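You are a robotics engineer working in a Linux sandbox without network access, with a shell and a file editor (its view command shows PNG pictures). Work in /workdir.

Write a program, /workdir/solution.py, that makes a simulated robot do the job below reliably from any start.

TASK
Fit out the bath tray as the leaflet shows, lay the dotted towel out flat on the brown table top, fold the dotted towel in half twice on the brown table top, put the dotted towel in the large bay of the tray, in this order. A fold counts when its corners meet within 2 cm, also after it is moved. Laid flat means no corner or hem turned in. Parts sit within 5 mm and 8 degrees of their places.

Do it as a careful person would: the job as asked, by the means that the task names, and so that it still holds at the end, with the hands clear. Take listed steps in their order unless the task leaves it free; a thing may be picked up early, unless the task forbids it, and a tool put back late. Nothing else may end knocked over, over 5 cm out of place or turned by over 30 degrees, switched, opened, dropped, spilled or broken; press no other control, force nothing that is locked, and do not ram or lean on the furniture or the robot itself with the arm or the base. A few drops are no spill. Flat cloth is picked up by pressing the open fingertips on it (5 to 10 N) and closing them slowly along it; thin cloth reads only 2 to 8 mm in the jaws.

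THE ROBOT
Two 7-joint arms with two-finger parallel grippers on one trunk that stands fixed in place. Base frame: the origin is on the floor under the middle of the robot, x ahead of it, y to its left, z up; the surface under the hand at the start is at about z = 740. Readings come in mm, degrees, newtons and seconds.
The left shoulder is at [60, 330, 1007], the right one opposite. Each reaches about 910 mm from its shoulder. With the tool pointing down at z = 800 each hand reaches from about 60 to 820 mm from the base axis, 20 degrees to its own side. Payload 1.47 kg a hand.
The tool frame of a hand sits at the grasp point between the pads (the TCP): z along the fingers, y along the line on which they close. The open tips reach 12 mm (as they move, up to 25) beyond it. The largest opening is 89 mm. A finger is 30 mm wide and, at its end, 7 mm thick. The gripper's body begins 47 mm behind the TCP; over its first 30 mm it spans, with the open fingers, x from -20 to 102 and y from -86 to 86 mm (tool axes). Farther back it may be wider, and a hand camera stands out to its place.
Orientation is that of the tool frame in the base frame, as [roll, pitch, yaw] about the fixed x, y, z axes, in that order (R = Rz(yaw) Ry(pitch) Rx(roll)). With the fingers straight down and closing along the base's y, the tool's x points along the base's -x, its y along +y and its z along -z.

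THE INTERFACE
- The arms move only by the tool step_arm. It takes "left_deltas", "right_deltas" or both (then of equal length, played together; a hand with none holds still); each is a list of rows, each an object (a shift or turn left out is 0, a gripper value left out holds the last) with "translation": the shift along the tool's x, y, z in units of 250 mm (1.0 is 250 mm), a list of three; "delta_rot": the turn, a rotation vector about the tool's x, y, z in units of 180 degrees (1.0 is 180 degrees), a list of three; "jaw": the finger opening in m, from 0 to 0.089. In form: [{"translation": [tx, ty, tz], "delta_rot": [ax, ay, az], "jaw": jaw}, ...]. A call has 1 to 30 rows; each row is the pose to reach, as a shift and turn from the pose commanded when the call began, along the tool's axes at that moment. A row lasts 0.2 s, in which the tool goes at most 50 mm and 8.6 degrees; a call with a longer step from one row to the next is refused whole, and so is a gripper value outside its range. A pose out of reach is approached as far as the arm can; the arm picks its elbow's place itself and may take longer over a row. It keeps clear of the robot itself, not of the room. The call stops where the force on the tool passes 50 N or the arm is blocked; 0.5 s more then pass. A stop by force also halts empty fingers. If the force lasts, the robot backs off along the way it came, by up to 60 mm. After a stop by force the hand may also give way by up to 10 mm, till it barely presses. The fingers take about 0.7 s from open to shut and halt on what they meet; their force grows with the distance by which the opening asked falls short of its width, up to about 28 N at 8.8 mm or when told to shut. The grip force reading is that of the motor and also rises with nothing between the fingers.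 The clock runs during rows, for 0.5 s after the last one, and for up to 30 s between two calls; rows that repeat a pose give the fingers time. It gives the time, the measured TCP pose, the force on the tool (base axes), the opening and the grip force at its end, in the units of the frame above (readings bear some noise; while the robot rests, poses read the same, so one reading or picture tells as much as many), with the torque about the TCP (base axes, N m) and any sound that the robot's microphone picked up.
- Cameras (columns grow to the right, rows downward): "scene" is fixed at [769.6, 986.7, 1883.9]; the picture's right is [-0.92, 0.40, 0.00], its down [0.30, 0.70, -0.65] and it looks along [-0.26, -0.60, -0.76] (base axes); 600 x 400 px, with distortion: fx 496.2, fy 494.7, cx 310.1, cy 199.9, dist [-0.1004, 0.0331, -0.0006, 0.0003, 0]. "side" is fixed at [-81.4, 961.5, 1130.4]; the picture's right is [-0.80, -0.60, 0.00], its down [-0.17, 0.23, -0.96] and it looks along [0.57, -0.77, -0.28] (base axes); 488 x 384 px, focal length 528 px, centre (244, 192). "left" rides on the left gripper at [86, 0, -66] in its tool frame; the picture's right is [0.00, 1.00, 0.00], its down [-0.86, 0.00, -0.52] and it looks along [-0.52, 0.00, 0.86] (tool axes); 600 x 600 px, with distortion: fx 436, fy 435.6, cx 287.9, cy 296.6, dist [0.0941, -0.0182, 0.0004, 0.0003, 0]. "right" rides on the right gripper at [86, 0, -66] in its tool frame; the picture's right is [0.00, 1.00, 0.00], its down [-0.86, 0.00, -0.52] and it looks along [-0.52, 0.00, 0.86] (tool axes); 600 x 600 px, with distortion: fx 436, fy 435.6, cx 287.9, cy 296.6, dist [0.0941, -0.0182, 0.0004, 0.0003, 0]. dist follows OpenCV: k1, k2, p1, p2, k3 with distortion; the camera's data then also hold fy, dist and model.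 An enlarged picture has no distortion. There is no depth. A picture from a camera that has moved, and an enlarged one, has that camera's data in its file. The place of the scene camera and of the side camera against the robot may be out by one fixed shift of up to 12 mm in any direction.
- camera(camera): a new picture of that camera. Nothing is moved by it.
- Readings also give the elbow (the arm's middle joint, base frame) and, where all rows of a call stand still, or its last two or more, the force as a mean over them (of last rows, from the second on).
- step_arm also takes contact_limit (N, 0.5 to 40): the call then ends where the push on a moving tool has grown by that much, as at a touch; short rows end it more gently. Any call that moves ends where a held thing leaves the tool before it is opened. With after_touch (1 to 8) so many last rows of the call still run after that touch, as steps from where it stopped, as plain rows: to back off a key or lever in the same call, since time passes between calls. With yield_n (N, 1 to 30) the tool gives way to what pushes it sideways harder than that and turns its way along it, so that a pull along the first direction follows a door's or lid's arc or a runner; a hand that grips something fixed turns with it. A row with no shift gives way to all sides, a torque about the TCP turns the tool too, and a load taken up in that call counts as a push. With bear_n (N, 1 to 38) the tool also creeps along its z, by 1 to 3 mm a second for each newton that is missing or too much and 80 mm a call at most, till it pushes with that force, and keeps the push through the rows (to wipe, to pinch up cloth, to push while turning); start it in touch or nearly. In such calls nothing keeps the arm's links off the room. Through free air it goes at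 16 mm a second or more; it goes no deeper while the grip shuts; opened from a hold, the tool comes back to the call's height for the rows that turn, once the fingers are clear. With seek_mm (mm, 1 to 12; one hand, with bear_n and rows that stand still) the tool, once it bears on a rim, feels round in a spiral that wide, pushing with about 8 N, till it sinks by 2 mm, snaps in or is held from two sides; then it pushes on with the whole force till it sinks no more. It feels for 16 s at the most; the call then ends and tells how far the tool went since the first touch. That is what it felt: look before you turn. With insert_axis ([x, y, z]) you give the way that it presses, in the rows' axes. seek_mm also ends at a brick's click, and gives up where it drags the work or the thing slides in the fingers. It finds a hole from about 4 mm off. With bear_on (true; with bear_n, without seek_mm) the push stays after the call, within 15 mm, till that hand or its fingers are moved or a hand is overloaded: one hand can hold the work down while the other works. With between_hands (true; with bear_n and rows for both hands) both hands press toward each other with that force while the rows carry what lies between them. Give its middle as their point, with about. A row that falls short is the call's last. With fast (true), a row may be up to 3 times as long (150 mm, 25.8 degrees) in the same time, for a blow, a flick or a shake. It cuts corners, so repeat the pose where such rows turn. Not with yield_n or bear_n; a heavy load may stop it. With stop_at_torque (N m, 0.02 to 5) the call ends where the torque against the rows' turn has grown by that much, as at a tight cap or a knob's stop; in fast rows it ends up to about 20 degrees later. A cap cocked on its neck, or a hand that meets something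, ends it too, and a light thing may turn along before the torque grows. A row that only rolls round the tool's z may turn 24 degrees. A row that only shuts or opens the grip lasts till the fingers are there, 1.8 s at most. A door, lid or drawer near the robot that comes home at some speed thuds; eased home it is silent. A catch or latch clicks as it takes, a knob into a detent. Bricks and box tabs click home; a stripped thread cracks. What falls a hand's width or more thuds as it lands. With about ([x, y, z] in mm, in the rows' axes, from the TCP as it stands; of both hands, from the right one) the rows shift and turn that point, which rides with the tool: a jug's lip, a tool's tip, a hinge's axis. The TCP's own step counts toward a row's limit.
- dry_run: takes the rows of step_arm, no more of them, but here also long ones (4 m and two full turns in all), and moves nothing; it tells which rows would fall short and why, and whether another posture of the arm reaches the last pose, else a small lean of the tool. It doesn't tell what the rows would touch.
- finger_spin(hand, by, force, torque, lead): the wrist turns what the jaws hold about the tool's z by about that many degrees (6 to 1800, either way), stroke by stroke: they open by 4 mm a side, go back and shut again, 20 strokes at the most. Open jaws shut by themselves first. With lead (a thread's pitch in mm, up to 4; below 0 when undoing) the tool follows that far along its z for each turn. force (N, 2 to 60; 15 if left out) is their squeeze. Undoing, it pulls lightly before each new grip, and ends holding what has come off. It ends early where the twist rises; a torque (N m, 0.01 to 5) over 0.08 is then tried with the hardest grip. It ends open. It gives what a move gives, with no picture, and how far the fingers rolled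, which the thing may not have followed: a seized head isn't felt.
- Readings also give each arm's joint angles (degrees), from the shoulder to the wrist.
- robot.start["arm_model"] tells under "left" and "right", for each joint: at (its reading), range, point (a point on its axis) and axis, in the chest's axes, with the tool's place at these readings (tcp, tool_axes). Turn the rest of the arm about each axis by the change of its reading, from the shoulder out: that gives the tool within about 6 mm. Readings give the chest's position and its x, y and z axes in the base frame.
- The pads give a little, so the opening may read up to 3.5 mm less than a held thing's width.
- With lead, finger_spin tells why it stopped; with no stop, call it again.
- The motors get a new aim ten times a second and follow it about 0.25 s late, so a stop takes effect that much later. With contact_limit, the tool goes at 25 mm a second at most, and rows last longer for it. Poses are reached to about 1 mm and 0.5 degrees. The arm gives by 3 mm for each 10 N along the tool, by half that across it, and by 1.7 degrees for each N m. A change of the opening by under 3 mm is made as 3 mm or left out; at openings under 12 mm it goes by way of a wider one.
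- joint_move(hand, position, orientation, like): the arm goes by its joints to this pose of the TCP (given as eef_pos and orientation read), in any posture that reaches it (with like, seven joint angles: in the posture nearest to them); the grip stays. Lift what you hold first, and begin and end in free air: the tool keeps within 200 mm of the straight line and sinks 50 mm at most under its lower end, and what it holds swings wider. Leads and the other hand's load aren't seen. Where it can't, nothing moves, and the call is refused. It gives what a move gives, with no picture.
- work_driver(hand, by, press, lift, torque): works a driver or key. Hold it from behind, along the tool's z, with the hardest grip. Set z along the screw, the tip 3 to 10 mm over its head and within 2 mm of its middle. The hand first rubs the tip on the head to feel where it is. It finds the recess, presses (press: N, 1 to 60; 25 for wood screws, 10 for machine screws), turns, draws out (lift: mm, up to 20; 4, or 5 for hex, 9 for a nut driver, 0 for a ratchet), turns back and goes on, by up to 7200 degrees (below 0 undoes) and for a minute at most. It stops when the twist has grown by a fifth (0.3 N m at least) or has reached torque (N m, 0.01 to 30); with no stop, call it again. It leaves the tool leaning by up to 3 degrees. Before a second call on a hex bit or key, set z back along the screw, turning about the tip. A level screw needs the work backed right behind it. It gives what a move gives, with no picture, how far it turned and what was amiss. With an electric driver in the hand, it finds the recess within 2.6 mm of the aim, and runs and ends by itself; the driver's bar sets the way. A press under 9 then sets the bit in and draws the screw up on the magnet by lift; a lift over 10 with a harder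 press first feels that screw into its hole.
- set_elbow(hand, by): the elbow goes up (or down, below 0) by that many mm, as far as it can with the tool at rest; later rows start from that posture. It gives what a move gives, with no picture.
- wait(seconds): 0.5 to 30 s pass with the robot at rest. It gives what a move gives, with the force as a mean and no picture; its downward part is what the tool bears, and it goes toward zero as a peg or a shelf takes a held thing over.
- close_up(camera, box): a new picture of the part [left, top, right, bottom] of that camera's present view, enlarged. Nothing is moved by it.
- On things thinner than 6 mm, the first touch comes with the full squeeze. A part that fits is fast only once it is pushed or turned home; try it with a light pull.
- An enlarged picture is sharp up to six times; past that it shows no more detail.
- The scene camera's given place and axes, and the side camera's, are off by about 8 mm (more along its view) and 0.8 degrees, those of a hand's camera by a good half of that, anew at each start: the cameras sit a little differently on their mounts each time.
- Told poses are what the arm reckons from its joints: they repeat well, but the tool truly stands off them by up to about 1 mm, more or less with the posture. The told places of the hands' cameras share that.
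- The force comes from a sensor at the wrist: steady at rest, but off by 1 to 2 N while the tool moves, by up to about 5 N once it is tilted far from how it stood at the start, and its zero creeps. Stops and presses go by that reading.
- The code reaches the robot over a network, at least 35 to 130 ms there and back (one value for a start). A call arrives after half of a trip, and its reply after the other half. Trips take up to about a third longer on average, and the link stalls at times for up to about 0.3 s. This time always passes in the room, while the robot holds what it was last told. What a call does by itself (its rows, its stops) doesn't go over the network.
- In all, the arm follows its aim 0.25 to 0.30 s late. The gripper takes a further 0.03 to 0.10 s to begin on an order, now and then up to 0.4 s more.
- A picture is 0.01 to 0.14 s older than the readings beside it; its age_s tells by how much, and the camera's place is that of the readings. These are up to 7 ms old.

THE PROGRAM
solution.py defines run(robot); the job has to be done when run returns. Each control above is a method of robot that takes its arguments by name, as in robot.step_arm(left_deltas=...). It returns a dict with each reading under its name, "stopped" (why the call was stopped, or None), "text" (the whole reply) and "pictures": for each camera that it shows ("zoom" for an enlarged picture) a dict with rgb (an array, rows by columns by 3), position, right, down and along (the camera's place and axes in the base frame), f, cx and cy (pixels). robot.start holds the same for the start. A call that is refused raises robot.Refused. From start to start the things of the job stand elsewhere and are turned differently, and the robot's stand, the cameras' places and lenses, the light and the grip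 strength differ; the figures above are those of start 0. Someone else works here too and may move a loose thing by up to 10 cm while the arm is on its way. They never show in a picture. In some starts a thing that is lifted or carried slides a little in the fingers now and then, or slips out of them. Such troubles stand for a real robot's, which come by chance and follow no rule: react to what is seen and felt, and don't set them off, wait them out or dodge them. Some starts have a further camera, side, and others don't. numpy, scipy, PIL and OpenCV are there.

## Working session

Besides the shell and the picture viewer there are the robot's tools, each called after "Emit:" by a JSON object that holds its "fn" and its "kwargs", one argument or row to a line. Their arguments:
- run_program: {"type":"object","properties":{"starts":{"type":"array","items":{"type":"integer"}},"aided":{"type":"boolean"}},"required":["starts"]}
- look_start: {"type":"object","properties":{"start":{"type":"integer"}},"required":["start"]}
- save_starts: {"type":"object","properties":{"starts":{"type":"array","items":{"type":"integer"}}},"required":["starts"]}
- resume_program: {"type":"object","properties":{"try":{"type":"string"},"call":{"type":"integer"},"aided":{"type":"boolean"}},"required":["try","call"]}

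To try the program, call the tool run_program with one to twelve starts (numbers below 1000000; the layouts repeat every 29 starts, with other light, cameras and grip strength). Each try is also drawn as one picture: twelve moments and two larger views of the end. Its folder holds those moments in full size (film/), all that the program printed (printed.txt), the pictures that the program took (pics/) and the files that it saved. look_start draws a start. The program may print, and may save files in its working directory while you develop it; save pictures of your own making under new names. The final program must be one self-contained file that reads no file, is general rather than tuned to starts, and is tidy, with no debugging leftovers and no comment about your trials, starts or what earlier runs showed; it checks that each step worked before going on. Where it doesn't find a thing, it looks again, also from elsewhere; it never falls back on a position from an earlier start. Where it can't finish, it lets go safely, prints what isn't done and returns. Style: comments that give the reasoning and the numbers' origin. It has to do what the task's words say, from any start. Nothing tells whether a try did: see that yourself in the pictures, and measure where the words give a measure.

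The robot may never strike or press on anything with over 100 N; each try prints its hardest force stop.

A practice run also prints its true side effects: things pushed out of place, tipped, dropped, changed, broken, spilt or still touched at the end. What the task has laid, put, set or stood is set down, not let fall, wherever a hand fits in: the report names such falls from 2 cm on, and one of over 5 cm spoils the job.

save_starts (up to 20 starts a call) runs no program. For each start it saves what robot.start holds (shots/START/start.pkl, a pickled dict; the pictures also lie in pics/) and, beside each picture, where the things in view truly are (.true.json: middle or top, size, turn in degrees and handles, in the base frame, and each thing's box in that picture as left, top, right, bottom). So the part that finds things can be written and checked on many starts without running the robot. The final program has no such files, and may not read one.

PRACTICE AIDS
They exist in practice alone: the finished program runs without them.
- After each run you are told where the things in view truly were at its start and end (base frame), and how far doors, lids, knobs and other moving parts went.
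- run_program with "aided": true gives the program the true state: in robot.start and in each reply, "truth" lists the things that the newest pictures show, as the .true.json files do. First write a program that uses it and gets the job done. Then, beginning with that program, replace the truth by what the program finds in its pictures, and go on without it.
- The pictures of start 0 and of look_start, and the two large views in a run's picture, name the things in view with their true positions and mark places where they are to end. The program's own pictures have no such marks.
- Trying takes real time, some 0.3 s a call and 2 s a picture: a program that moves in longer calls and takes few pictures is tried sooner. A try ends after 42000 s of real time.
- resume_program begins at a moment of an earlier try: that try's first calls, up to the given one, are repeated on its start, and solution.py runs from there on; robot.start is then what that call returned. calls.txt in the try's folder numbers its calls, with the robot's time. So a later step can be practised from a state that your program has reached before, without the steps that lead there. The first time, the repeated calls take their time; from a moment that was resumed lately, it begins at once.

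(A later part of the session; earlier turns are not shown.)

```bash
cd /workdir; cat src/h_towel.py
```

```text
# ---------------------------------------------------------------------------------------------
# Handling cloth
# ---------------------------------------------------------------------------------------------

LAYER = 1.9             # the cloth's thickness, as the fingertips feel it
BITE = 36.0             # how far in from a corner the inner finger comes down
SKEWS = (0, 10, -10, 20, -20)
AHEAD, LEFTWARD = np.eye(2)
SHUTTING = np.r_[np.linspace(OPEN, 0, 14), 0, 0]    # openings, one a row, that shut the jaws slowly

# Ways to get a finger under cloth: the hand's lean, by how much a hem overhangs the table, and
# how deep the finger goes. The lesser ones are for a table close to the robot.
SCOOPS = ((45, 38, 41), (35, 30, 30), (25, 23, 20))


def fingertips(pose):
    """The middle of the shut fingers' ends (30 by 14), at the height of their lowest edge."""
    axes = tool_axes(pose)
    return pose[:3] + axes[:, 2] * tip_length(0) - UP * (abs(axes[2, :2]) @ [15, 7])


def tip_pose(hand, point, heading, lean=(0, 0), kept=np.zeros(2)):
    """The pose with the shut fingertips at this point, turned and leant as the arm needs it.

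    Its lean in the direction `kept` is not lessened for that.
    """
    pose = off_the_stops(hand, np.array([*point, heading, *lean], float))
    outward = unit(pose[:2] - shoulder(hand)[:2])
    for _ in range(40):
        pose[:3] += point - fingertips(pose)
        spare = spare_reach(hand, pose)
        if 7 < spare < 500:
            break
        change = outward * np.sign(100 - spare)
        pose[4:] += unit(change - min(change @ kept, 0) * kept)
    return pose


def pad_end(pose, opening, side):
    """The lower edge of the pad that stands to this side."""
    axes = tool_axes(pose)
    return pose[:3] + axes @ [0, np.sign(axes[:2, 1] @ side) * opening / 2, tip_length(opening)]


def with_pad_at(point, attitude, opening, side):
    """The pose with this heading and lean that has that edge at the point."""
    pose = np.array([*point, *attitude], float)
    return shifted(pose, point - pad_end(pose, opening, side))


def lean_apart(poses, hands):
    """Lean these hands to their own sides, about their fingertips, till the arms are clear."""
    poses = dict(poses)
    for hand in list(hands) * 14:
        pose = poses[hand]
        if -SIDE[hand] * pose[5] > 34 or not arms_meet(poses):
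            break
        poses[hand] = tip_pose(hand, fingertips(pose), pose[3], pose[4:] - [0, 3 * SIDE[hand]])
    return poses


def kept_apart(ways):
    """The same ways, with the hands leaning apart wherever two come close."""
    if len(ways) == 1:
        return ways
    stages = [lean_apart(zip(ways, poses), SIDE) for poses in zip(*ways.values())]
    return {hand: [stage[hand] for stage in stages] for hand in ways}


class Pinch:
    """A hand's way to take cloth, with the jaws closing along the tip's inward way.

    The inner finger comes down `bite` in from the edge and stays, while the outer one sweeps
    the edge up to it. `facing` is the side to which the hand's camera looks.
    """

    lean = 0

    def __init__(self, hand, tip, facing, layers=1):
        self.hand, self.tip, self.facing, self.layers = hand, tip, facing, layers
        self.bite = BITE + 8 * (layers - 1)     # the outer layers have farther to go round
        self.opening, self.jaws = self.bite + 10, self.bite * tip.inward
        shut, wide = at_height([tip.bite(self.bite), tip.bite(self.bite / 2 - 5)], TABLE)
        heading = in_range(hand, [*wide, angle_of(tip.inward) + 90 * facing, 0, 0])[3]
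        self.hover = tip_pose(hand, wide + 140 * UP, heading)
        self.inward, lean = toward(self.hover[3] - 90 * facing), 0
        for point, opening in ((shut, 0), (wide, self.opening)):
            straddle = self.straddle(layers * LAYER - 1, opening)
            lean = tip_pose(hand, point, heading, lean + straddle, self.inward)[4:] - straddle
        self.pose = tip_pose(hand, wide, heading, lean, self.inward)
        self.strain = norm(self.pose[4:])
        # Lifting straight up would drag the towel along.
        self.lifted = tip_pose(hand, shut + [*12 * self.inward, 24], heading)
        # On which side of the jaws, along the tool's x, a sure corner's long hem comes out.
        is_known = tip.hems is not None and tip.score > 0.7
        self.long_side = -np.sign(toward(self.pose[3]) @ tip.hems[0]) if is_known else 0

    def straddle(self, step, opening):
        """The lean that has the outer finger on the table and the inner one a step higher."""
        return np.degrees(step / (max(opening, 0.3 * self.opening) + 7)) * self.inward


class Scoop:
    """A hand's way to take cloth by its faces, where it hangs over the table's edge.

    The hand leans inward. Its lower finger goes down past the hem, in under it and up, and
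    stays there while the upper one shuts. Unlike a pinch, this puts no lasting bend in the cloth
    and cannot miss a layer. The grip is a tip on a hem, with its place given from the corner.
    """

    long_side = 0

    def __init__(self, hand, corner, grip, facing, layers, edge, lean, depth):
        self.hand, self.corner, self.facing, self.lean = hand, corner, facing, lean
        self.rest = grip, facing, layers, edge, lean, depth
        self.tip, inward = grip.moved(corner.place), grip.inward
        tip, sideways = self.tip, grip.is_sideways
        # The pad, 30 wide, keeps 5 from the table. Its face must not push the hem away, and a
        # side hem droops by 17 across it.
        room = min(edge - 5 - 15 * abs(inward[1]) - tip.place[0], 6 + 8 * layers)
        under = min(np.inf if sideways else room / inward[0],
                    (depth - 17 * sideways) * np.tan(np.radians(lean)) - 3)
        self.bite = under + 3.5
        # Where the jaws leave the cloth, from the corner; shutting on a hem draws it in a little.
        self.jaws = grip.bite(self.bite + 4 * layers * (abs(inward).max() > 0.9))
        heading = in_range(hand, [*tip.place, TABLE, angle_of(inward) + 90 * facing, 0, 0])[3]
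        marks = [(-8, 70, OPEN), (-8, -0.4 * depth, OPEN), (under, -depth, OPEN), (under, 0, OPEN)]
        marks += [(self.bite, 5, opening) for opening in (OPEN, *SHUTTING[:-1])]
        poses = [with_pad_at(at_height(tip.bite(along), TABLE + height), [heading, *lean * inward],
                             opening, -inward) for along, height, opening in marks]
        self.way, self.shutting, self.pose = poses[:5], poses[4:], poses[-1]
        # From there a side hem is neither behind a finger nor out of the picture.
        self.hover = shifted(poses[0], sideways * np.array([55, -45, 0]))

    def at(self, corner):
        return Scoop(self.hand, corner, *self.rest)


class ClothHands:
    """Looks at the towel, takes it, carries it and lets go of it."""

    def __init__(self, cell):
        self.cell = cell
        self.centre = None      # about where the towel is
        self.holds = {}         # by hand: the pinch with which it has the towel

    # Looking -----------------------------------------------------------------------------------

    def find(self):
        cell = self.cell
        for lookouts in (LOOKOUTS, MORE_LOOKOUTS):
            if len(cell.heap) == 0:
                cell.note_heap([view for hand in SIDE for view in cell.scan(hand, lookouts)])
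        if len(cell.heap) == 0:
            raise Trouble('the towel was not found')
        self.centre, cell.heap = np.median(cell.heap, 0)[:2], np.empty((0, 3))

    def overview(self, height=520, top=TABLE + LAYER):
        """See the whole towel from above, with a hand that holds nothing."""
        cell = self.cell
        if self.centre is None:
            self.find()
        far_right = self.centre[1] < max(-180, cell.things[TRAY].centre[1] + 143)
        hand = 'right' if 'left' in self.holds or far_right and not self.holds else 'left'
        if OTHER[hand] not in self.holds:
            cell.park(OTHER[hand])
        for _ in range(3):
            # Aimed short of the middle, as the fingers fill the picture's lowest third.
            point = at_height(self.centre - 0.22 * height * AHEAD, TABLE)
            view = cell.look_at(hand, point, height, 180, 10)
            cloth = Cloth(view, self.centre, 330, top + 1, cell.hand_parts(OTHER[hand]))
            if cloth.area < 5000:
                self.centre = None
                raise Trouble('the towel is no longer where it was')
            last, self.centre = self.centre, cloth.box().mean(0)
            if self.holds or not cloth.cut.any() or norm(self.centre - last) < 15:
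                break
        return cloth

    def look_closely(self, grasp):
        """Go over the place with open jaws and look again."""
        cell, hand = self.cell, grasp.hand
        self.make_room(hand, grasp.pose, grasp.hover)
        cell.travel(hand, grasp.hover, OPEN)
        return Cloth(cell.look(hand), grasp.tip.bite(20), 110, covers=cell.hand_parts(OTHER[hand]))

    def aim(self, pinch, leeway):
        """The pinch as a close look has it; a single corner or a side hem is measured anew."""
        hand, tip, cloth = pinch.hand, pinch.tip, self.look_closely(pinch)
        if pinch.layers > 1 and tip.is_sideways:
            nearest = max(tip.place[0] - 55, self.cell.table_edge + 25)
            return self.fitting(hand, cloth.onto_side(tip, nearest), pinch.facing, 2)
        for seen in cloth.tips() if pinch.layers == 1 and tip.free else ():
            shift = norm(seen.place - tip.place)
            if shift < leeway and seen.inward @ tip.inward > 0.6:
                aimed = Pinch(hand, seen, pinch.facing)
                better = seen.hems is not None or tip.hems is None or shift > 10
                return aimed if better and self.can_pinch(aimed) else pinch
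        if not cloth.is_at(tip.bite(pinch.bite)):
            raise Trouble('the towel has moved')
        return pinch

    # Taking and letting go ---------------------------------------------------------------------

    def is_clear(self, hand, way, opening):
        points = self.cell.obstacles()
        return (all(reachable(hand, pose) for pose in way)
                and all(clearance(pose, opening, points) > 2 for pose in way[::-1]))

    def first_clear(self, plans, opening=10):
        for ways in map(kept_apart, plans):
            if all(self.is_clear(hand, way, opening) for hand, way in ways.items()):
                return ways
        raise Trouble('there is no room to lay the towel')

    def can_pinch(self, pinch, margin=0):
        """Leant by more than 10 degrees, a pad's far end stands 5 mm off the cloth."""
        opening = pinch.opening + 2 * (pinch.layers - 1 + margin)
        return (pinch.strain + margin < 10.5 and pinch.pose[0] > self.cell.table_edge
                and self.is_clear(pinch.hand, [pinch.hover, pinch.pose], opening))

    def fitting(self, hand, tip, facing, layers, margin=0):
        """The pinch at this tip, a little askew if there is no room for it otherwise."""
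        tips = [Tip(tip.place, toward(angle_of(tip.inward) + skew)) for skew in SKEWS]
        pinches = [Pinch(hand, each, facing, layers) for each in tips]
        return next((pinch for pinch in pinches if self.can_pinch(pinch, margin)), pinches[0])

    def make_room(self, hand, *way):
        """Get the other hand out of the way of these poses: it parks, or leans if it has cloth."""
        cell, other = self.cell, OTHER[hand]
        for pose in way:
            poses = {hand: pose, other: cell.pose(other)}
            if other in self.holds and arms_meet(poses):
                leant = lean_apart(poses, [other])[other]
                cell.move(self.first_clear({other: [shifted(leant, rise * UP)]}
                                           for rise in (0, 20, 40)))
            elif other not in self.holds and arms_meet(poses, 35):
                cell.park(other)

    def touch(self, hand, pose, opening, height):
        """Feel down toward a pose from that far above; gives it as it is at the first touch."""
        cell = self.cell
        cell.move({hand: shifted(pose, height * UP)}, opening=opening)
        for _ in range(3):      # a jolt or a loose pleat also ends the move, but too high up
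            cell.glide({hand: shifted(pose, -5 * UP)}, step=4, contact_limit=3)
            if cell.place(hand)[2] < pose[2] + 4:
                break
        return lifted_to(pose, cell.place(hand)[2] + 0.3 * max(cell.force(hand)[2], 0))

    def close_on(self, pinch):
        """Press the open fingertips down, shut them slowly and lift what they have."""
        cell, hand, widest = self.cell, pinch.hand, pinch.opening
        self.make_room(hand, pinch.pose, pinch.lifted)
        pose = self.touch(hand, pinch.pose, widest, 20 if pinch.tip.score > 0.6 else 45)
        anchor = pad_end(pose, widest, pinch.inward)
        gap = np.clip(pad_end(pose, widest, -pinch.inward)[2] - TABLE - 1, 0, 9) * pinch.tip.free

        def standing(opening):
            leant = pose + [0, 0, 0, 0, *pinch.straddle(gap, opening)]
            return shifted(leant, anchor - pad_end(leant, opening, pinch.inward))

        if gap > LAYER:
            anchor = pad_end(self.touch(hand, standing(widest), widest, 6), widest, pinch.inward)
        openings = np.r_[widest, np.linspace(widest, 0, int(widest / 6) + 2), 0, 0]
        # Arm and pads give 0.45 mm a newton, so 3.5 mm past the first touch press with 8 N. The
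        # fingers are a row late, and a row that moved them alone would wait for them.
        path = [shifted(standing(opening), (0.4 * (row % 2) - 3.7) * UP)
                for row, opening in enumerate([widest, *openings[:-1]])]
        if cell.play({hand: path}, openings):       # stopped half shut, they would hold loosely
            cell.grip(widest, hand)
        cell.glide({hand: pinch.lifted}, step=15)
        if self.has_cloth(hand):
            self.holds[hand] = pinch

    def has_cloth(self, hand):
        return 0.7 < self.cell.opening(hand) < 22

    def take(self, *pinches):
        """Pinch with one hand after the other; one that misses looks and tries again."""
        if not all(map(self.can_pinch, pinches)):
            raise Trouble('the hands cannot take the towel where it lies')
        for pinch in pinches:
            for leeway in (25, 50, 50):
                if pinch.hand not in self.holds:
                    self.close_on(self.aim(pinch, leeway))
            if pinch.hand not in self.holds:
                raise Trouble(f'the {pinch.hand} hand does not get hold of the towel')

    def grasp_for(self, hand, corner, grip, facing, layers=1):
        """The best scoop that has room once the corner is slid out, else a pinch where it lies."""
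        edge, points = self.cell.table_edge, np.vstack([self.cell.obstacles(), PLATE])
        for lean, overhang, depth in SCOOPS:
            # Staggered layers need a deeper bite, but from 30 on a hem may droop straight down.
            # A finger that comes from the side needs 25 of room.
            overhang = 28 if grip.is_sideways else min(overhang, 21 + 3 * layers)
            scoop = Scoop(hand, corner.moved([edge - overhang - corner.place[0], 0]), grip, facing,
                          layers, edge, lean, depth)
            # A wrist beside or close to its shoulder has the elbow folded up against its stop.
            wrist = scoop.pose[0] - 247 * tool_axes(scoop.pose)[0, 2]
            if scoop.bite > 9 and wrist > shoulder(hand)[0] + 10 and all(
                    reachable(hand, pose) and spare_reach(hand, pose) < 488
                    and clearance(pose, OPEN, points, floor=False) > 2
                    for pose in (scoop.hover, *scoop.way)):
                return scoop
        return self.fitting(hand, grip.moved(corner.place), facing, layers)

    def take_by_faces(self, corners, grasps, top=TABLE + LAYER):
        """Slide these corners out to where their scoops want them and take them; pinch the rest."""
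        cell, edge = self.cell, self.cell.table_edge
        presses, shifts, scoops = {}, {}, {}
        for corner, grasp in zip(corners, grasps):
            if grasp.lean:
                # The fingers press 17 from the table's edge at the least; the cloth lags by 3.
                # Slid by one end, a strip turns, and its corner goes a tenth farther than they do.
                shift = (grasp.corner.place - corner.place) * (1 - 0.1 * grasp.tip.is_sideways)
                press = edge + 17 - min(shift[0], 0), grasp.tip.bite(40)[1] - shift[1]
                presses[grasp.hand] = Tip(np.array(press), grasp.tip.inward)
                shifts[grasp.hand], scoops[grasp.hand] = [shift + 3 * unit(shift)], grasp
        if scoops:
            if norm(list(shifts.values())).max() > 8:
                self.slide(presses, shifts, top, 0)
            for hand, scoop in scoops.items():
                scoops[hand] = scoop.at(self.look_closely(scoop).onto_side(scoop.corner, edge + 5))
            cell.move({hand: scoop.way[:3] for hand, scoop in scoops.items()}, step=14)
            cell.move({hand: scoop.way[3:] for hand, scoop in scoops.items()}, step=8)
            cell.play({hand: each.shutting for hand, each in scoops.items()}, SHUTTING)
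            self.holds.update(scoops)
            if not all(map(self.has_cloth, scoops)):
                raise Trouble('the towel was not caught at the edge of the table')
        self.take(*(grasp for grasp in grasps if not grasp.lean))

    def carry(self, ways, step=30):
        self.cell.move(ways, slack=30, step=step)
        if not all(map(self.has_cloth, self.holds)):
            raise Trouble('the towel slipped out')

    def let_go(self, hand, outward):
        """Open, and lay the end that stood in the jaws over outward, as the cloth keeps a bend.

        The inner finger stays at first, then swings round the bend so as not to drag, and pats
        the end down.
        """
        cell, pose = self.cell, self.cell.pose(hand)
        root = at_height(fingertips(pose), TABLE)
        openings = np.array([10, 20, 30, 30])
        marks = [(0, 7), *zip(openings / 2, [8] * 4), (15, 18), (29, 18), (37, 10), (39, 0)]
        points = [root + [*out * outward, rise] for out, rise in marks]
        # Close to the leaflet the hand leans away from it, and at worst leaves the swing out.
        ways = ([tip_pose(hand, point, pose[3], (lean, 0)) for point in points[:count]]
                for count in (9, 6) for lean in (0, 10, 20, 30))
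        way = next((way for way in ways if self.is_clear(hand, way, 30)), [pose] * 5)
        self.make_room(hand, way[0])
        if norm(pose - way[0]) > 4:
            cell.glide({hand: way[0]})
        cell.play({hand: way[1:5]}, openings)
        self.holds.pop(hand, None)
        if way[6:]:
            cell.glide({hand: way[5:]}, step=6, contact_limit=5)
        clear = tip_pose(hand, fingertips(backed_off(way[3], 100)), pose[3], way[3][4:])
        cell.move({hand: [backed_off(cell.pose(hand), 40), clear]})

    def withdraw(self, outwards):
        """Open, and draw these hands' outer fingers out level from under the cloth."""
        cell, anchors = self.cell, {}
        for hand, outward in outwards.items():
            anchors[hand] = pad_end(cell.pose(hand), 0, outward)
            self.holds.pop(hand, None)

        def path(hand, marks):
            return [with_pad_at(anchors[hand] + [*out * outwards[hand], 0], cell.pose(hand)[3:],
                                opening, outwards[hand]) for opening, out in marks]

        # The poses allow for the fingers being a row late.
        marks = ((0, 0), (12, 0), (12, 0), (24, 0), (24, 0), (24, 0), (24, 0),
                 (24, 8), (34, 16), (44, 24), (44, 32), (44, 32))
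        openings = [opening for opening, _ in (*marks[1:], marks[-1])]
        cell.play({hand: path(hand, marks) for hand in outwards}, openings)
        cell.glide({hand: [tip_pose(hand, anchors[hand] + [*30 * outward, rise], cell.pose(hand)[3],
                                    cell.pose(hand)[4:]) for rise in (30, 110)]
                    for hand, outward in outwards.items()}, step=25)

    # Smoothing ---------------------------------------------------------------------------------

    def iron(self, edges, top=TABLE + LAYER, depth=55):
        """Flatten what is curled or turned over at these hands' edges, whose top is that high.

        It is a pinch played backward: the inner finger holds the cloth down `depth` in, while
        the outer one skims outward, rising a little to lift a hook over, and pats the very edge.
        """
        cell = self.cell
        ahead = np.r_[depth - 20, depth - 20, np.linspace(depth - 20, 2, int(depth / 8)), 2, 2, 2]
        openings = depth - 7 - ahead        # the finger's end is 7 thick
        heights = np.interp(ahead, (2, 11, 23, 40), (2, 5, 3.5, 3))
        heights[-2:] = -4

        def way(hand, edge, facing, tilt):
            pin = at_height(edge.bite(depth), top - 2.5)
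            heading = in_range(hand, [*pin, angle_of(edge.inward) + 90 * facing, 0, 0])[3]
            upright = tip_pose(hand, at_height(edge.bite(depth / 2), top), heading,
                               tilt * toward(heading))
            poses = []
            for opening, height in zip(np.r_[openings[0], openings[:-1]], np.r_[3, heights[:-1]]):
                lean = min((height + 1) / (opening + 7), 0.14)
                pose = upright.copy()
                pose[4:] -= (np.degrees(lean) + upright[4:] @ edge.inward) * edge.inward
                lift = 7 * max(lean, 0) + 15 * abs(tool_axes(pose)[2, 0])
                poses.append(shifted(pose, pin + lift * UP - pad_end(pose, opening, edge.inward)))
            return [shifted(poses[0], 7 * UP), *poses, shifted(poses[-1], 15 * UP)]

        ways = {}
        for skew, (hand, edge) in itertools.product(SKEWS, edges.items()):
            if hand in ways:
                continue
            edge = Tip(edge.place, toward(angle_of(edge.inward) + skew))
            options = [way(hand, edge, facing, tilt) for tilt in (0, 8, -8) for facing in (1, -1)]
            heading = cell.pose(hand)[3]
            for each in sorted(options, key=lambda way: 20 * norm(way[-1][4:])
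                               + abs(way[0][3] - heading)):
                if self.is_clear(hand, [each[0], each[-2]], depth - 9):
                    ways.setdefault(hand, each)
        together = len(ways) == 2 and not arms_meet({hand: way[0] for hand, way in ways.items()})
        for group in [ways] if together else [{hand: ways[hand]} for hand in ways]:
            for hand, poses in group.items():
                self.make_room(hand, poses[0])
                cell.travel(hand, shifted(poses[0], 45 * UP), openings[0])
            cell.move({hand: poses[0] for hand, poses in group.items()}, step=25)
            cell.play(group, np.r_[openings[0], openings, openings[-1]])
            cell.move({hand: shifted(poses[-1], 80 * UP) for hand, poses in group.items()})

    def point_at(self, hand, corner, top, depth):
        """Bring the shut fingers over the cloth inside a corner; gives the pose that is on it."""
        cell, point = self.cell, at_height(corner.bite(depth), top)
        for spin, lean in itertools.product((90, 135, 45, 0), (0, 12, 24)):
            headings = [in_range(hand, [*point, heading, 0, 0])[3]
                        for heading in angle_of(corner.inward) + spin + np.array([0, 180])]
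            for heading in sorted(headings, key=lambda heading: abs(heading - cell.pose(hand)[3])):
                pose = tip_pose(hand, point, heading, -lean * corner.inward)
                if self.is_clear(hand, [pose], 25):
                    self.make_room(hand, pose, shifted(pose, 100 * UP))
                    cell.travel(hand, shifted(pose, 60 * UP), 0)
                    return pose
        raise Trouble(f'the {hand} hand cannot get at a corner')

    def slide(self, corners, shifts, top=TABLE + LAYER, depth=34):
        """Press these hands' fingertips on inside corners, and take the cloth through shifts."""
        cell, ways = self.cell, {}
        for hand, corner in corners.items():
            pose = self.touch(hand, self.point_at(hand, corner, top - 2, depth), 0, 18)
            marks = np.repeat([(0, 0), *shifts[hand]], 2, 0)    # 2 mm past the touch are 4 N
            ways[hand] = [tip_pose(hand, fingertips(pose) + [*shift, -2], pose[3], pose[4:])
                          for shift in marks]
            ways[hand].append(shifted(ways[hand][-1], 16 * UP))
        cell.move(ways, step=9)
        cell.move({hand: shifted(way[-1], 75 * UP) for hand, way in ways.items()})
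```

```bash
cd /workdir; sed -n 95,238p src/a_rig.py; grep -n "class Thing" -A62 src/b_models.py; cat tools/build.sh; cat tools/sub.py
```

```text
def lifted_to(pose, z):
    return np.array([pose[0], pose[1], z, *pose[3:]])


def tip_length(opening):
    """How far the tips reach past the TCP: they swing on 55 mm links, from 12 (open) to 25."""
    return np.sqrt(55 ** 2 - (opening / 2 - 9) ** 2) - 30


def shoulder(hand):
    return np.array([60.0, SIDE[hand] * 330.0, 1007.0])


def wrist_roll(hand, pose):
    """About the last joint's angle; it is 0 with the camera on the side away from the shoulder."""
    return SIDE[hand] * (pose[3] - angle_of(pose[:3] - shoulder(hand))) - 180


def in_range(hand, pose):
    """The same pose, with the heading that lies within the last joint's one turn."""
    pose = np.array(pose, float)
    roll = wrist_roll(hand, pose)
    pose[3] += SIDE[hand] * (wrap(roll) - roll)
    return pose


def off_the_stops(hand, pose):
    """About the same pose, turned back as far as needed to keep the last joint off its stops."""
    roll = wrist_roll(hand, pose)
    return pose + np.eye(6)[3] * SIDE[hand] * (np.clip(roll, -158, 158) - roll)


def spare_reach(hand, pose):
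    """How much farther the arm could stretch.

    From arm_model: the wrist's centre lies 247 behind the TCP and 76 to the shoulder's side of
    the tool's axis, and upper arm and forearm are 649 long together.
    """
    along = tool_axes(pose)[:, 2]
    back = shoulder(hand) - (pose[:3] - 247 * along)
    return 649 - norm(back - 76 * unit(back - along * (back @ along)))


def reachable(hand, pose):
    """Neither stretched out nor folded up, and 10 degrees short of the last joint's stops."""
    return 5 < spare_reach(hand, pose) < 505 and abs(wrist_roll(hand, pose)) < 165


class Arms:
    """Moves the hands through poses and keeps the latest readings."""

    def __init__(self, robot):
        self.robot = robot
        self.readings = robot.start

    def call(self, control, **arguments):
        try:
            reply = getattr(self.robot, control)(**arguments)
        except self.robot.Refused as refusal:
            raise Trouble(f'{control} was refused: {refusal}') from refusal
        if 'left_eef_pos' in reply:
            self.readings = reply
        return reply

    def place(self, hand):
        return np.array(self.readings[hand + '_eef_pos'])

    def axes(self, hand):
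        angles = self.readings[hand + '_orientation']
        return Rotation.from_euler('xyz', angles, degrees=True).as_matrix()

    def opening(self, hand):
        return self.readings[hand + '_gripper_width']

    def force(self, hand):
        return np.array(self.readings[hand + '_contact_force'])

    def pose(self, hand):
        roll = self.readings[hand + '_joint angles'][6]
        near = angle_of(self.place(hand) - shoulder(hand)) + SIDE[hand] * (180 + roll)
        return pose_from(self.place(hand), self.axes(hand), near)

    def row(self, hand, pose, opening):
        axes = self.axes(hand)
        spin = Rotation.from_matrix(axes.T @ tool_axes(pose)).as_rotvec() / np.pi
        row = {'translation': ((pose[:3] - self.place(hand)) @ axes / 250).tolist(),
               'delta_rot': spin.tolist()}
        if opening is not None:
            row['jaw'] = float(opening) / 1000
        return row

    def play(self, paths, openings, **options):
        """Run one pose a row, 30 rows a call; gives the reason if the robot stopped early."""
        for first in range(0, len(openings), 30):
            part = slice(first, first + 30)
            rows = {hand + '_deltas': [self.row(hand, *aim)
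                                       for aim in zip(path[part], openings[part])]
                    for hand, path in paths.items()}
            stopped = self.call('step_arm', **rows, **options)['stopped']
            if stopped:
                return stopped
        return None

    def glide(self, ways, step=45.0, opening=None, **options):
        """Move each hand in straight lines through its poses, the hands keeping in step.

        A row may go 50 mm and 8.6 degrees; the rest is room for the gap between the measured
        and the commanded pose.
        """
        ways = {hand: np.vstack([self.pose(hand), way]) for hand, way in ways.items()}
        legs = np.diff(list(ways.values()), axis=1)
        counts = np.maximum(norm(legs[..., :3]) / step,
                            (abs(legs[..., 3]) + norm(legs[..., 4:])) / 7.7).max(0)
        marks = np.concatenate([[0], np.cumsum(np.floor(counts) + 1)])
        ticks = np.arange(1, marks[-1] + 1)
        paths = {hand: np.stack([np.interp(ticks, marks, column) for column in way.T], 1)
                 for hand, way in ways.items()}
        return self.play(paths, [opening] * len(ticks), **options)

    def move(self, ways, slack=12, **options):
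        """Glide, and insist on arriving."""
        stopped = self.glide(ways, **options)
        if stopped:
            raise Trouble(f'the move was stopped: {stopped}')
        for hand, way in ways.items():
            if norm(np.atleast_2d(way)[-1, :3] - self.place(hand)) > slack:
                raise Trouble(f'the {hand} hand fell short')

    def by_joints(self, hand, pose):
        """Go to a pose, or stay at it, with the elbow upright over the shoulder."""
        angles = Rotation.from_matrix(tool_axes(pose)).as_euler('xyz', degrees=True)
        bearing = -SIDE[hand] * angle_of(pose[:3] - shoulder(hand))
        self.call('joint_move', hand=hand, position=pose[:3].tolist(), orientation=angles.tolist(),
                  like=[float(bearing), -20, 0, 110, 0, 70, float(wrist_roll(hand, pose))])

    def mind_elbow(self, hand):
        """As the hand turns, its elbow drifts sideways and down, toward whatever stands there."""
        aside = toward(angle_of(self.place(hand) - shoulder(hand)) + 90)
        if abs((self.readings[hand + '_elbow'] - shoulder(hand))[:2] @ aside) > 120:
            with contextlib.suppress(Trouble):
                self.call('set_elbow', hand=hand, by=300)

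    def grip(self, opening, *hands):
        self.call('step_arm', **{hand + '_deltas': [{'jaw': opening / 1000}] for hand in hands})
125:class Thing:
126-    """A shape at a place, `sunk` so deep in a seat; `score` is how well a picture bore it out."""
127-
128-    def __init__(self, shape, centre, axes, sunk=0.0):
129-        self.shape, self.centre, self.axes = shape, np.array(centre, float), axes
130-        self.sunk, self.score = sunk, -1.0
131-
132-    @classmethod
133-    def on_table(cls, shape, xy, axes):
134-        return cls(shape, at_height(xy, TABLE + abs(axes[2]) @ shape.size / 2), axes)
135-
136-    @property
137-    def yaw(self):
138-        return angle_of(self.axes[:, 0])
139-
140-    @property
141-    def is_upright(self):
142-        return self.axes[2, 2] > 0.9
143-
144-    @property
145-    def period(self):
146-        """The turn about the vertical after which it looks the same; 0 if it always does."""
147-        return self.shape.period if abs(self.axes[2, 2]) > 0.9 else 360
148-
149-    @property
150-    def skin(self):
151-        return self.world(self.shape.skin)
152-
153-    def world(self, points):
154-        return self.centre + np.asarray(points) @ self.axes.T
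155-
156-    def local(self, points):
157-        return (points - self.centre) @ self.axes
158-
159-    def moved(self, shift, spin=(0, 0, 0)):
160-        return Thing(self.shape, self.centre + shift, turn(spin) @ self.axes, self.sunk)
161-
162-    def riding(self, before, after):
163-        """Where this is once what it sits in has gone from one place to another."""
164-        return Thing(self.shape, after.world(before.local(self.centre)),
165-                     after.axes @ before.axes.T @ self.axes, self.sunk)
#!/bin/sh
# build.sh final | build.sh dev [experiment.py ...]
cd /workdir; mode=$1; shift
if [ "$mode" = final ]; then cat src/[a-z]_*.py > solution.py; else cat src/[a-z]_*.py "$@" tools/dev.py > solution.py; fi
python3 -m py_compile solution.py && wc -l solution.py
mkdir -p /tmp/imp && cd /tmp/imp && python3 -c "import runpy; runpy.run_path('/workdir/solution.py')"
def sub(f,a,b,c=1):
    f='/workdir/'+f; s=open(f).read(); assert a in s,(f,a); open(f,'w').write(s.replace(a,b,c))
def between(f,a,b,new):
    f='/workdir/'+f; s=open(f).read(); i=s.index(a); j=s.index(b,i+1) if b else len(s); open(f,'w').write(s[:i]+new+s[j:])
```

```bash
cd /workdir; cat src/g_cloth.py; cat tools/vload.py; sed -n 1,22p src/a_rig.py
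```

```text
# ---------------------------------------------------------------------------------------------
# Reading the towel
#
# Its dots stand in 30 rows parallel to the short hems, 13.7 apart both ways, every other row set
# off by half. Places on the cloth are (along the long hem, along the short hem) from a corner.
# A fold cuts through dots and a hem never does, which tells a corner from a mere point.
# ---------------------------------------------------------------------------------------------

LONG, SHORT = 410.0, 320.0
HALF_PITCH = 6.83
GLARE = 1.5             # by how much the white cloth's outline seems to lie outside its hem


class CornerPattern:
    """The dots round a corner; the row along its short hem is a full one or an offset one."""

    def __init__(self, offset):
        steps = grid(range(-3, 10, 2), range(10))
        steps = steps[((steps[:, 0] // 2 + steps[:, 1] + offset) % 2 == 1) & (steps.sum(1) < 11)]
        dots = HALF_PITCH * steps[np.argsort(steps.max(1) + steps.sum(1) / 2)]
        self.dots = dots[dots.min(1) > 0]
        self.left_out = dots[(dots[:, 0] > 0) & (dots[:, 1] == 0)][:2]  # the hem would cut them
        self.beyond = dots[(dots[:, 0] < 0) & (dots[:, 1] > 0)][:5]

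    def carry(self, found, places):
        """Where places on the cloth lie, going by the nearest of the dots found so far."""
        known = np.c_[self.dots[:found.shape[1]], np.ones(found.shape[1])]
        shares = []
        for place in places:
            weights = np.exp(-norm(known[:, :2] - place) / 9)
            shares.append([*place, 1] @ np.linalg.pinv(known * weights[:, None]) * weights)
        return np.array(shares) @ found

    def hems(self, found):
        """What a millimetre along either hem comes to on the table."""
        known = self.dots[:found.shape[1]]
        return np.linalg.pinv(known - known.mean(0)) @ found


class Tip:
    """A place to take the towel by. A true corner has `hems`: its long and its short one's way."""

    def __init__(self, place, inward, hems=None, score=1.0, free=1.0):
        self.place, self.inward, self.hems = place, unit(inward), hems
        self.score = score      # how surely it is a corner
        self.free = free        # the share of bare table round it
        self.missing = 0.0      # by how much the cloth falls short of it
        self.is_sideways = abs(self.inward[1]) > 0.9

    def bite(self, depth):
        return self.place + depth * self.inward

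    def moved(self, shift):
        return Tip(self.place + shift, self.inward)


class Cloth:
    """The towel as one view shows it."""

    def __init__(self, view, centre, radius, z=TABLE + 3, covers=()):
        self.plan = plan = Plan(view, centre[:2] - radius, centre[:2] + radius, z, 0.6, covers)
        dots = dots_of(plan).astype(np.uint8)
        self.dots = plan.low + cv2.connectedComponentsWithStats(dots)[3][1:] * plan.step
        near = plan.seen & (cv2.distanceTransform(1 - dots, cv2.DIST_L2, 3) * plan.step < 13)
        red, blue = np.moveaxis(plan.tones[..., :2] + plan.tones[..., 2:], -1, 0)
        brightest = cv2.dilate(blur(blue, 1), disc(6 / plan.step))
        # The tray's floor can be as bright as the cloth, but is as warm in colour as the table;
        # white comes out about 0.4 cooler, and the dots more still.
        cool = near * blur(blue - red, 1)
        self.white = (cool > 0.18) & (blue > np.maximum(brightest - 0.5, 0.3))
        self.mask = self.white | (cool > 0.45)
        solid = cv2.morphologyEx(self.mask.astype(np.uint8), cv2.MORPH_CLOSE, disc(3))
        contours, _ = cv2.findContours(cv2.morphologyEx(solid, cv2.MORPH_OPEN, disc(3)),
                                       cv2.RETR_EXTERNAL, cv2.CHAIN_APPROX_NONE)
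        contour = max(contours, key=cv2.contourArea, default=np.zeros((1, 1, 2), np.int32))
        self.area = cv2.contourArea(contour) * plan.step ** 2
        self.outline = plan.low + contour[:, 0] * plan.step
        inner_sight = cv2.erode(plan.seen.astype(np.uint8), disc(5), borderValue=0)
        self.cut = self.share(inner_sight, self.outline[None])[0] < 0.5

    def share(self, mask, points):
        return sample(mask.astype(np.float32), (points - self.plan.low) / self.plan.step)

    def match(self, pattern):
        """Try every three neighbouring dots as the first three of a corner.

        The pattern has to go on from them inward, and to end at both hems with a white margin.
        """
        tree = cKDTree(self.dots)
        near = tree.query(self.dots, 7)[1]
        found = np.vstack([self.dots[near[:, [0, *pair]]]
                           for pair in itertools.permutations(range(1, 7), 2)])
        fit, weights = 0, 1 / pattern.dots[3:].sum(1)
        for place, weight in zip(pattern.dots[3:], weights / weights.sum()):
            guess = pattern.carry(found, [place])
            miss, index = tree.query(guess)
            found = np.hstack([found, np.where(miss[..., None] < 4.5, self.dots[index], guess)])
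            fit = fit + weight * np.clip(1.4 - miss[:, 0] / 4, 0, 1)

        def beside_hems(mask, inset, line):
            return np.minimum(*[self.share(mask, pattern.carry(found, places)).mean(1)
                                for places in (grid([inset], line), grid(line, [inset]))])

        margin = beside_hems(self.white, 2.0, np.arange(3, 46, 2))
        free = beside_hems(self.plan.seen & ~self.mask, -5, np.arange(0, 30, 2))
        left_out = self.share(self.white, pattern.carry(found, pattern.left_out + [0, 2])).mean(1)
        goes_on = (tree.query(pattern.carry(found, pattern.beyond))[0] < 3).mean(1)
        hems = pattern.hems(found[:, :7])
        most, least = np.linalg.svd(hems, compute_uv=False).T
        regular = np.clip(2 * least - 0.6, 0, 1) * np.clip(4.6 - 3 * most, 0, 1)
        scores = fit * regular * margin * (0.5 + 0.5 * left_out) * np.minimum(1.2 - goes_on, 1)
        places = pattern.carry(found, [(0, 0)])[:, 0]
        return [Tip(places[k], hems[k].sum(0), unit(hems[k]), scores[k], free[k])
                for k in np.flatnonzero(scores > 0.62)]

    def corners(self):
        """The true corners that lie open, on the table or on other cloth; the surest first."""
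        corners = []
        if len(self.dots) > 12:
            matches = self.match(CornerPattern(0)) + self.match(CornerPattern(1))
            for corner in sorted(matches, key=lambda corner: -corner.score - corner.free):
                if all(norm(corner.place - other.place) > 20 for other in corners):
                    corners.append(corner)
        return corners

    def tips(self):
        """Corners that can be taken alone, then the outline's other sharp points."""
        tips = [corner for corner in self.corners() if corner.free > 0.8]
        arms = unit([np.roll(self.outline, way * 42, 0) - self.outline for way in (1, -1)])
        inward = unit(arms.sum(0))
        convex = self.share(self.mask, (self.outline + 8 * inward)[None])[0] > 0.5
        whole = ~(self.cut | np.roll(self.cut, 20) | np.roll(self.cut, -20))
        sharpness = np.where(convex & whole, (arms[0] * arms[1]).sum(1), -1)
        for k in np.argsort(-sharpness)[:np.sum(sharpness > -0.75)]:
            if all(norm(self.outline[k] - other.place) > 30 for other in tips):
                tips.append(Tip(self.outline[k], inward[k], score=0.2 + 0.2 * sharpness[k]))
        return tips

    def box(self):
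        """The least rectangle round it: its near right, near left, far right, far left corner."""
        points = cv2.boxPoints(cv2.minAreaRect(self.outline.astype(np.float32))).astype(float)
        return points[(points @ grid((-1, 1), (-1, 1)).T).argmax(0)]

    def frame(self):
        """The same four as the hems give them, whatever has become of the corners themselves.

        Each is where the two sides' lines cross, fitted over 90 mm beside what is missing.
        """
        box, frame = self.box(), []
        for k, corner in enumerate(box):
            axes = unit(box[[k ^ 1, k ^ 2]] - corner)
            local, fits = (self.outline - corner) @ axes.T, []
            start = np.clip(1.5 * norm(local).min() + 8, 30, 90)
            for along, across in (local.T, local.T[::-1]):
                side = (abs(along - start - 45) < 45) & (across < 0.5 * along + 10)
                enough = side.sum() > 30
                fits.append(np.polyfit(along[side], across[side], 1) if enough else (0, 30))
            (slope_a, offset_a), (slope_b, offset_b) = fits
            crossing = np.linalg.solve([[-slope_a, 1], [1, -slope_b]], [offset_a, offset_b])
            frame.append(Tip(corner + (crossing + GLARE) @ axes, axes.sum(0)))
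            frame[k].missing = norm(self.outline - frame[k].place).min()
        return frame

    def stray(self, corner):
        """How far the outline's corner is from where it was; nothing if it is out of sight.

        Its very tip may stand up and so seem displaced, so the hems next to it have the last word.
        """
        axes = toward(angle_of(corner.inward) + np.array([-45, 45]))
        local = (self.outline[~self.cut] - corner.place) @ axes.T
        local = local[norm(local) < 100]
        point = min(local, key=sum, default=np.full(2, 99))
        if norm(point) > 58:
            return np.zeros(2)
        beside = local - point
        sides = (abs(beside[:, ::-1] - 26) < 14) & (abs(beside) < 10)
        return (point + [np.median(across[side]) if side.sum() > 12 else 0
                         for across, side in zip(beside.T, sides.T)]) @ axes

    def onto_side(self, tip, nearest):
        """The tip, moved along y onto the side hem if that shows for 60 mm from x = nearest on."""
        points = self.outline[~self.cut]
        beside = (abs(points - [nearest + 30, tip.place[1]]) < (30, 40)).all(1)
        ahead, aside = (points[beside] - tip.place).T
        if len(ahead) < 40 or np.ptp(ahead) < 25:
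            return tip
        slope = np.clip(np.polyfit(ahead, aside, 1)[0], -0.15, 0.15)
        return tip.moved([0, np.median(aside - slope * ahead) + GLARE * np.sign(tip.inward[1])])

    def is_at(self, place):
        points = place + grid((-8, 0, 8), (-8, 0, 8))
        return self.share(self.mask | ~self.plan.seen, points[None]).mean() > 0.3

    def top_corner(self, corner):
        """Where the top layer's own corner lies by this one of the frame; unseen, well inside."""
        places = [each.place for each in self.corners()] + [corner.bite(25)]
        return min(places, key=lambda place: norm(place - corner.place))


def sides(frame):
    """The lengths of a frame's right, left, near and far side."""
    places = np.array([corner.place for corner in frame])
    return norm(places[[0, 1, 0, 2]] - places[[2, 3, 1, 3]])


def misfit(frame, depth, width):
    """By how much its worst side is off that depth (along x) and width."""
    return abs(sides(frame) - np.repeat((depth, width), 2)).max()
import pickle,glob,time,sys,os
src=''.join(open(f).read() for f in sorted(glob.glob('/workdir/src/[a-y]_*.py')))
open('/tmp/all_src.py','w').write(src)
exec(compile(src,'/tmp/all_src.py','exec'))
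from PIL import Image
NAMES={'bottle stand':STAND,'blue soap dish':DISH,'yuzu soap':SOAP,'small body wash bottle':GREEN,'small conditioner bottle':PLAIN,'small shampoo bottle':ORANGE,'cypress bath tray':TRAY}
def true_things(truth):
    return {NAMES[t['name']]:Thing(NAMES[t['name']],t['centre'],turn(UP*(t['yaw']+90))) for t in truth if t['name'] in NAMES}
def load(d):
    S=[s for s in pickle.load(open(d+'/shots.pkl','rb')) if any(s['pic'].get('dist',[0]))]
    cams={h:Camera() for h in SIDE}; V=[]; T={}; raw={}
    for s in S:
        v=View(s['pic'],cams[s['hand']],s['pos'],s['rot'],s['w']); v.tag=s['tag']; V.append(v)
        if v.camera.table_tones is None: v.camera.table_tones=np.median(tones(v.rgb[:360]).reshape(-1,3),0)
        T.update(true_things(s['truth'])); raw.update({t['name']:t for t in s['truth']})
    return V,T,raw
def draw(view,things,scale=1):
    im=cv2.resize(view.rgb.astype(np.uint8),None,fx=scale,fy=scale,interpolation=cv2.INTER_CUBIC)
    cs,_=cv2.findContours(view.open_sight,cv2.RETR_LIST,cv2.CHAIN_APPROX_NONE)
    cv2.drawContours(im,[c*scale for c in cs],-1,(255,0,255),1)
    for t in things:
        for p in view.project(t.world(visible_edges(view,t)[:,:3])):
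            cv2.circle(im,tuple(int(round(k)) for k in (p+.5)*scale-.5),1,(255,0,0),-1)
    return im
def tile(ims,cols,f,w=None):
    if w: ims=[cv2.resize(i,(w,w*i.shape[0]//i.shape[1]),interpolation=cv2.INTER_AREA) for i in ims]
    H=max(i.shape[0] for i in ims); W=max(i.shape[1] for i in ims)
    ims=[np.pad(i,((0,H-i.shape[0]),(0,W-i.shape[1]),(0,0))) for i in ims]
    while len(ims)%cols: ims.append(ims[0]*0)
    Image.fromarray(np.vstack([np.hstack(ims[k:k+cols]) for k in range(0,len(ims),cols)])).save(f)
BY={k.name:k for k in NAMES.values()}
def view_of(d,n,cams=None):
    s=pickle.load(open(f'/workdir/runs/{d}/views/{n}.pkl','rb'))
    pic=dict(s['pic']); pic['rgb']=cv2.imdecode(pic['rgb'],1)
    if cams is None: c=Camera(); c.mount=s['mount']
    else: c=cams[s['hand']]
    c.table_tones=s['tones']
    v=View(pic,c,s['pos'],s['rot'],s['w']); v.s=s; v.number=n
    v.things={BY[k]:Thing(BY[k],*t) for k,t in s['things'].items()}
    v.true=true_things(s['truth'] or []); v.raw={t['name']:t for t in s['truth'] or []}
    v.loads={h:Thing(BY[t[0]],s['pos']+s['rot']@t[1],s['rot']@t[2]) for h,t in s['loads'].items() if h==s['hand']}
    return v
np.set_printoptions(precision=2,suppress=True,linewidth=200)
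def cell_of(run):
    """a Cell (without a robot) with the state saved by that run"""
    s=pickle.load(open(f'/workdir/runs/{run}/state.pkl','rb')); by={k.name:k for k in NAMES.values()}
    class R: start={}
    c=Cell(R()); c.things={by[n]:Thing(by[n],*v) for n,v in s['things'].items()}; c.leaflet,c.heap,c.table_edge=s['leaflet'],s['heap'],s['edge']
    for h,(m,t) in s['cams'].items(): c.cameras[h].mount,c.cameras[h].table_tones=m,t
    back,side=c.table_edge+700,c.things[TRAY].centre[1]-370
    c.walls=np.vstack([grid([back],np.arange(side,800,40),range(740,1400,40)),grid(np.arange(100,back,40),[side],range(740,1400,40))])
    return c
"""Fit out the bath tray, lay the dotted towel flat, fold it twice and stow it in the tray.

Everything is found with the two hand cameras: the fixed cameras stand anywhere in the room
and are often hidden by the arms. Lengths are in mm, angles in degrees, forces in N, and
places are in the base frame unless a comment says otherwise.
"""
import contextlib
import itertools

import cv2
import numpy as np
from scipy.optimize import least_squares
from scipy.spatial import cKDTree
from scipy.spatial.transform import Rotation

TABLE = 740.0                       # height of the table top, from the robot's description
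SIDE = {'left': 1, 'right': -1}     # sign of y on each arm's own side
OTHER = {'left': 'right', 'right': 'left'}
UP = np.array([0.0, 0.0, 1.0])
OPEN = 89.0                         # the largest finger opening
```

```bash
cd /workdir; grep -n "TROUBLES =" -B3 -A2 src/*.py; grep -ln "pat" exp/b[3-7].py; grep -n "def pat" -A14 exp/b5.py exp/b6.py 2>/dev/null | head -40; grep -n "def confirm" -A16 src/c_vision.py; grep -n "def is_sure" -A5 src/*.py; grep -n "sunk" src/c_vision.py src/d_scene.py; cat tools/mocktest.py | head -80
```

```text
src/a_rig.py-25-
src/a_rig.py-26-
src/a_rig.py-27-# A picture that shows nothing of use can also upset the arithmetic of a fit.
src/a_rig.py:28:TROUBLES = (Trouble, ValueError, cv2.error)
src/a_rig.py-29-
src/a_rig.py-30-
src/d_scene.py:8:def is_sure(thing, strictness=1.0):
src/d_scene.py-9-    return thing is not None and thing.score > strictness * PASS_MARKS.get(thing.shape, 0.72)
src/d_scene.py-10-
src/d_scene.py-11-
src/d_scene.py-12-def best_of(things):
src/d_scene.py-13-    return max(filter(None, things), key=lambda thing: thing.score, default=None)
src/c_vision.py:140:    return edges[heights > thing.skin[:, 2].min() + thing.sunk - 0.1]
exec(open('/workdir/tools/mock.py').read())
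import traceback
np.set_printoptions(suppress=True,linewidth=200)
for k,case in CASES.items():
    if len(sys.argv)>1 and str(k) not in sys.argv[1:]: continue
    r,c=mock_cell(*case); t0=time.time(); f=Folder(c); c.view_tray=lambda: c.look_at('right', c.things[TRAY].world([-25, 95, 35]), 210, 180); print('##',k,case[:2],f.corner,f.corner-case[:2]-[320,0],'cpu %.1f'%(time.time()-t0),end=' ')
    r.towel=(f.corner+[-160,205],0.5,r.towel[2]); f.refolds=0
    _p=c.play
    def play(paths,op,**k):
        if sys._getframe(1).f_code.co_name=='iron': r.ironed+=len(paths)
        return _p(paths,op,**k)
    c.play=play; _i=f.iron
    def iron(e,*a,**k):
        r.ironed=0; _i(e,*a,**k)
        if r.ironed<len(e): r.log.append(f'call - ironed {r.ironed}/{len(e)}')
    f.iron=iron
    def attempt(name,fn):
        r.log.clear()
        try: fn()
        except Exception: print('\n   FAIL',name,[x.name for x in traceback.extract_tb(sys.exc_info()[2])][2:],sys.exc_info()[1],end=''); f.holds={}; [c.glide({h:lifted_to(c.pose(h),max(900,c.place(h)[2]))}) for h in SIDE]
        seen={}; [seen.setdefault(l.split()[1],l) for l in r.log]; [print('\n   ',name,l,end='') for l in list(seen.values())[:2]]
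    FULL=os.environ.get('FULL'); globals()['SQUARE']=int(os.environ.get('SQ',1))
    for sp in (440,360,270,360) if FULL else ():
        r.spans=[sp]; attempt(f'spread{sp}',f.spread)
    for h,i in (('left',1),('right',0)) if FULL else ():
        F=f.overview(520).frame(); c.park('left'); attempt('draw'+h,lambda:(f.take(Pinch(h,F[i],SIDE[h])),f.draw_out(h)))
    F=f.overview(520).frame()
    for a,b in ((0,1),(2,3)) if FULL else (): attempt(f'tug{a}{b}',lambda:f.slide({'right':F[a],'left':F[b]},{'right':[(0,-8)],'left':[(0,8)]}))
    [attempt('iron',lambda:f.iron(cs)) for cs in by_hands(F,range(4)) if FULL]
    off=np.array(eval(os.environ.get('OFF','0,0'))); r.towel=(r.towel[0]+off,0.5,r.towel[2])
    def slide(c_,s_,*a):
        _s(c_,s_,*a)
        r.towel=(r.towel[0]+list(s_.values())[0][-1],*r.towel[1:])
    _s=f.slide; f.slide=slide; Cloth.stray=lambda s,c: np.array([-1.,1.])
    _t=f.take_by_faces
    def tbf(t,g,*a): print([getattr(x,'lean') for x in g],end=''); _t(t,g,*a)
    f.take_by_faces=tbf
    _w=f.withdraw
    def wd(o): print('w',[int(norm(c.pose(h)[4:])) for h in o],end=' '); _w(o)
    f.withdraw=wd
    if FULL:
        keep=r.towel; r.spans=[376]; attempt('turnover',lambda:f.spread(f.overview().frame()[:2])); r.towel=keep
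    attempt('fold1',lambda:r.log.append('call spread!') if f.smooth()==f.spread else 0); r.towel=(np.array([c.table_edge+100,f.corner[1]+205]),0.5,(160,410))
    f.touch_ups=[0,0,1,1]*int(os.environ.get('NOIRON',0)); attempt('fold2',lambda:[f.fold_again() for _ in range(1)]); r.towel=(f.centre.copy(),0.5,(160,205))
    _v=f.swivel; f.by_hems=bool(int(os.environ.get('HEMS',0)))
    def swv(m,a,t): _v(m,a,t); r.towel=(f.centre.copy(),0.5,(205,160))
    f.swivel=swv; attempt('swivel',f.stow)
    _g=c.grip; c.grip=lambda o,*h:(print('g',c.pose('right')[4:].round(),end='') if o==26 else 0,_g(o,*h))
    attempt('stow',lambda:r.log.append('call notstowed!') if f.stow()!=f.inspect else 0)
    r.towel=(f.centre+[0,-40],0.5,(205,160)); attempt('inspect1',f.inspect); attempt('inspect',lambda:r.log.append('call unfold!') if f.inspect() else 0)
    attempt('unfold',f.unfold)
    print(' sim',round(r.t),'cpu',round(time.time()-t0))
```

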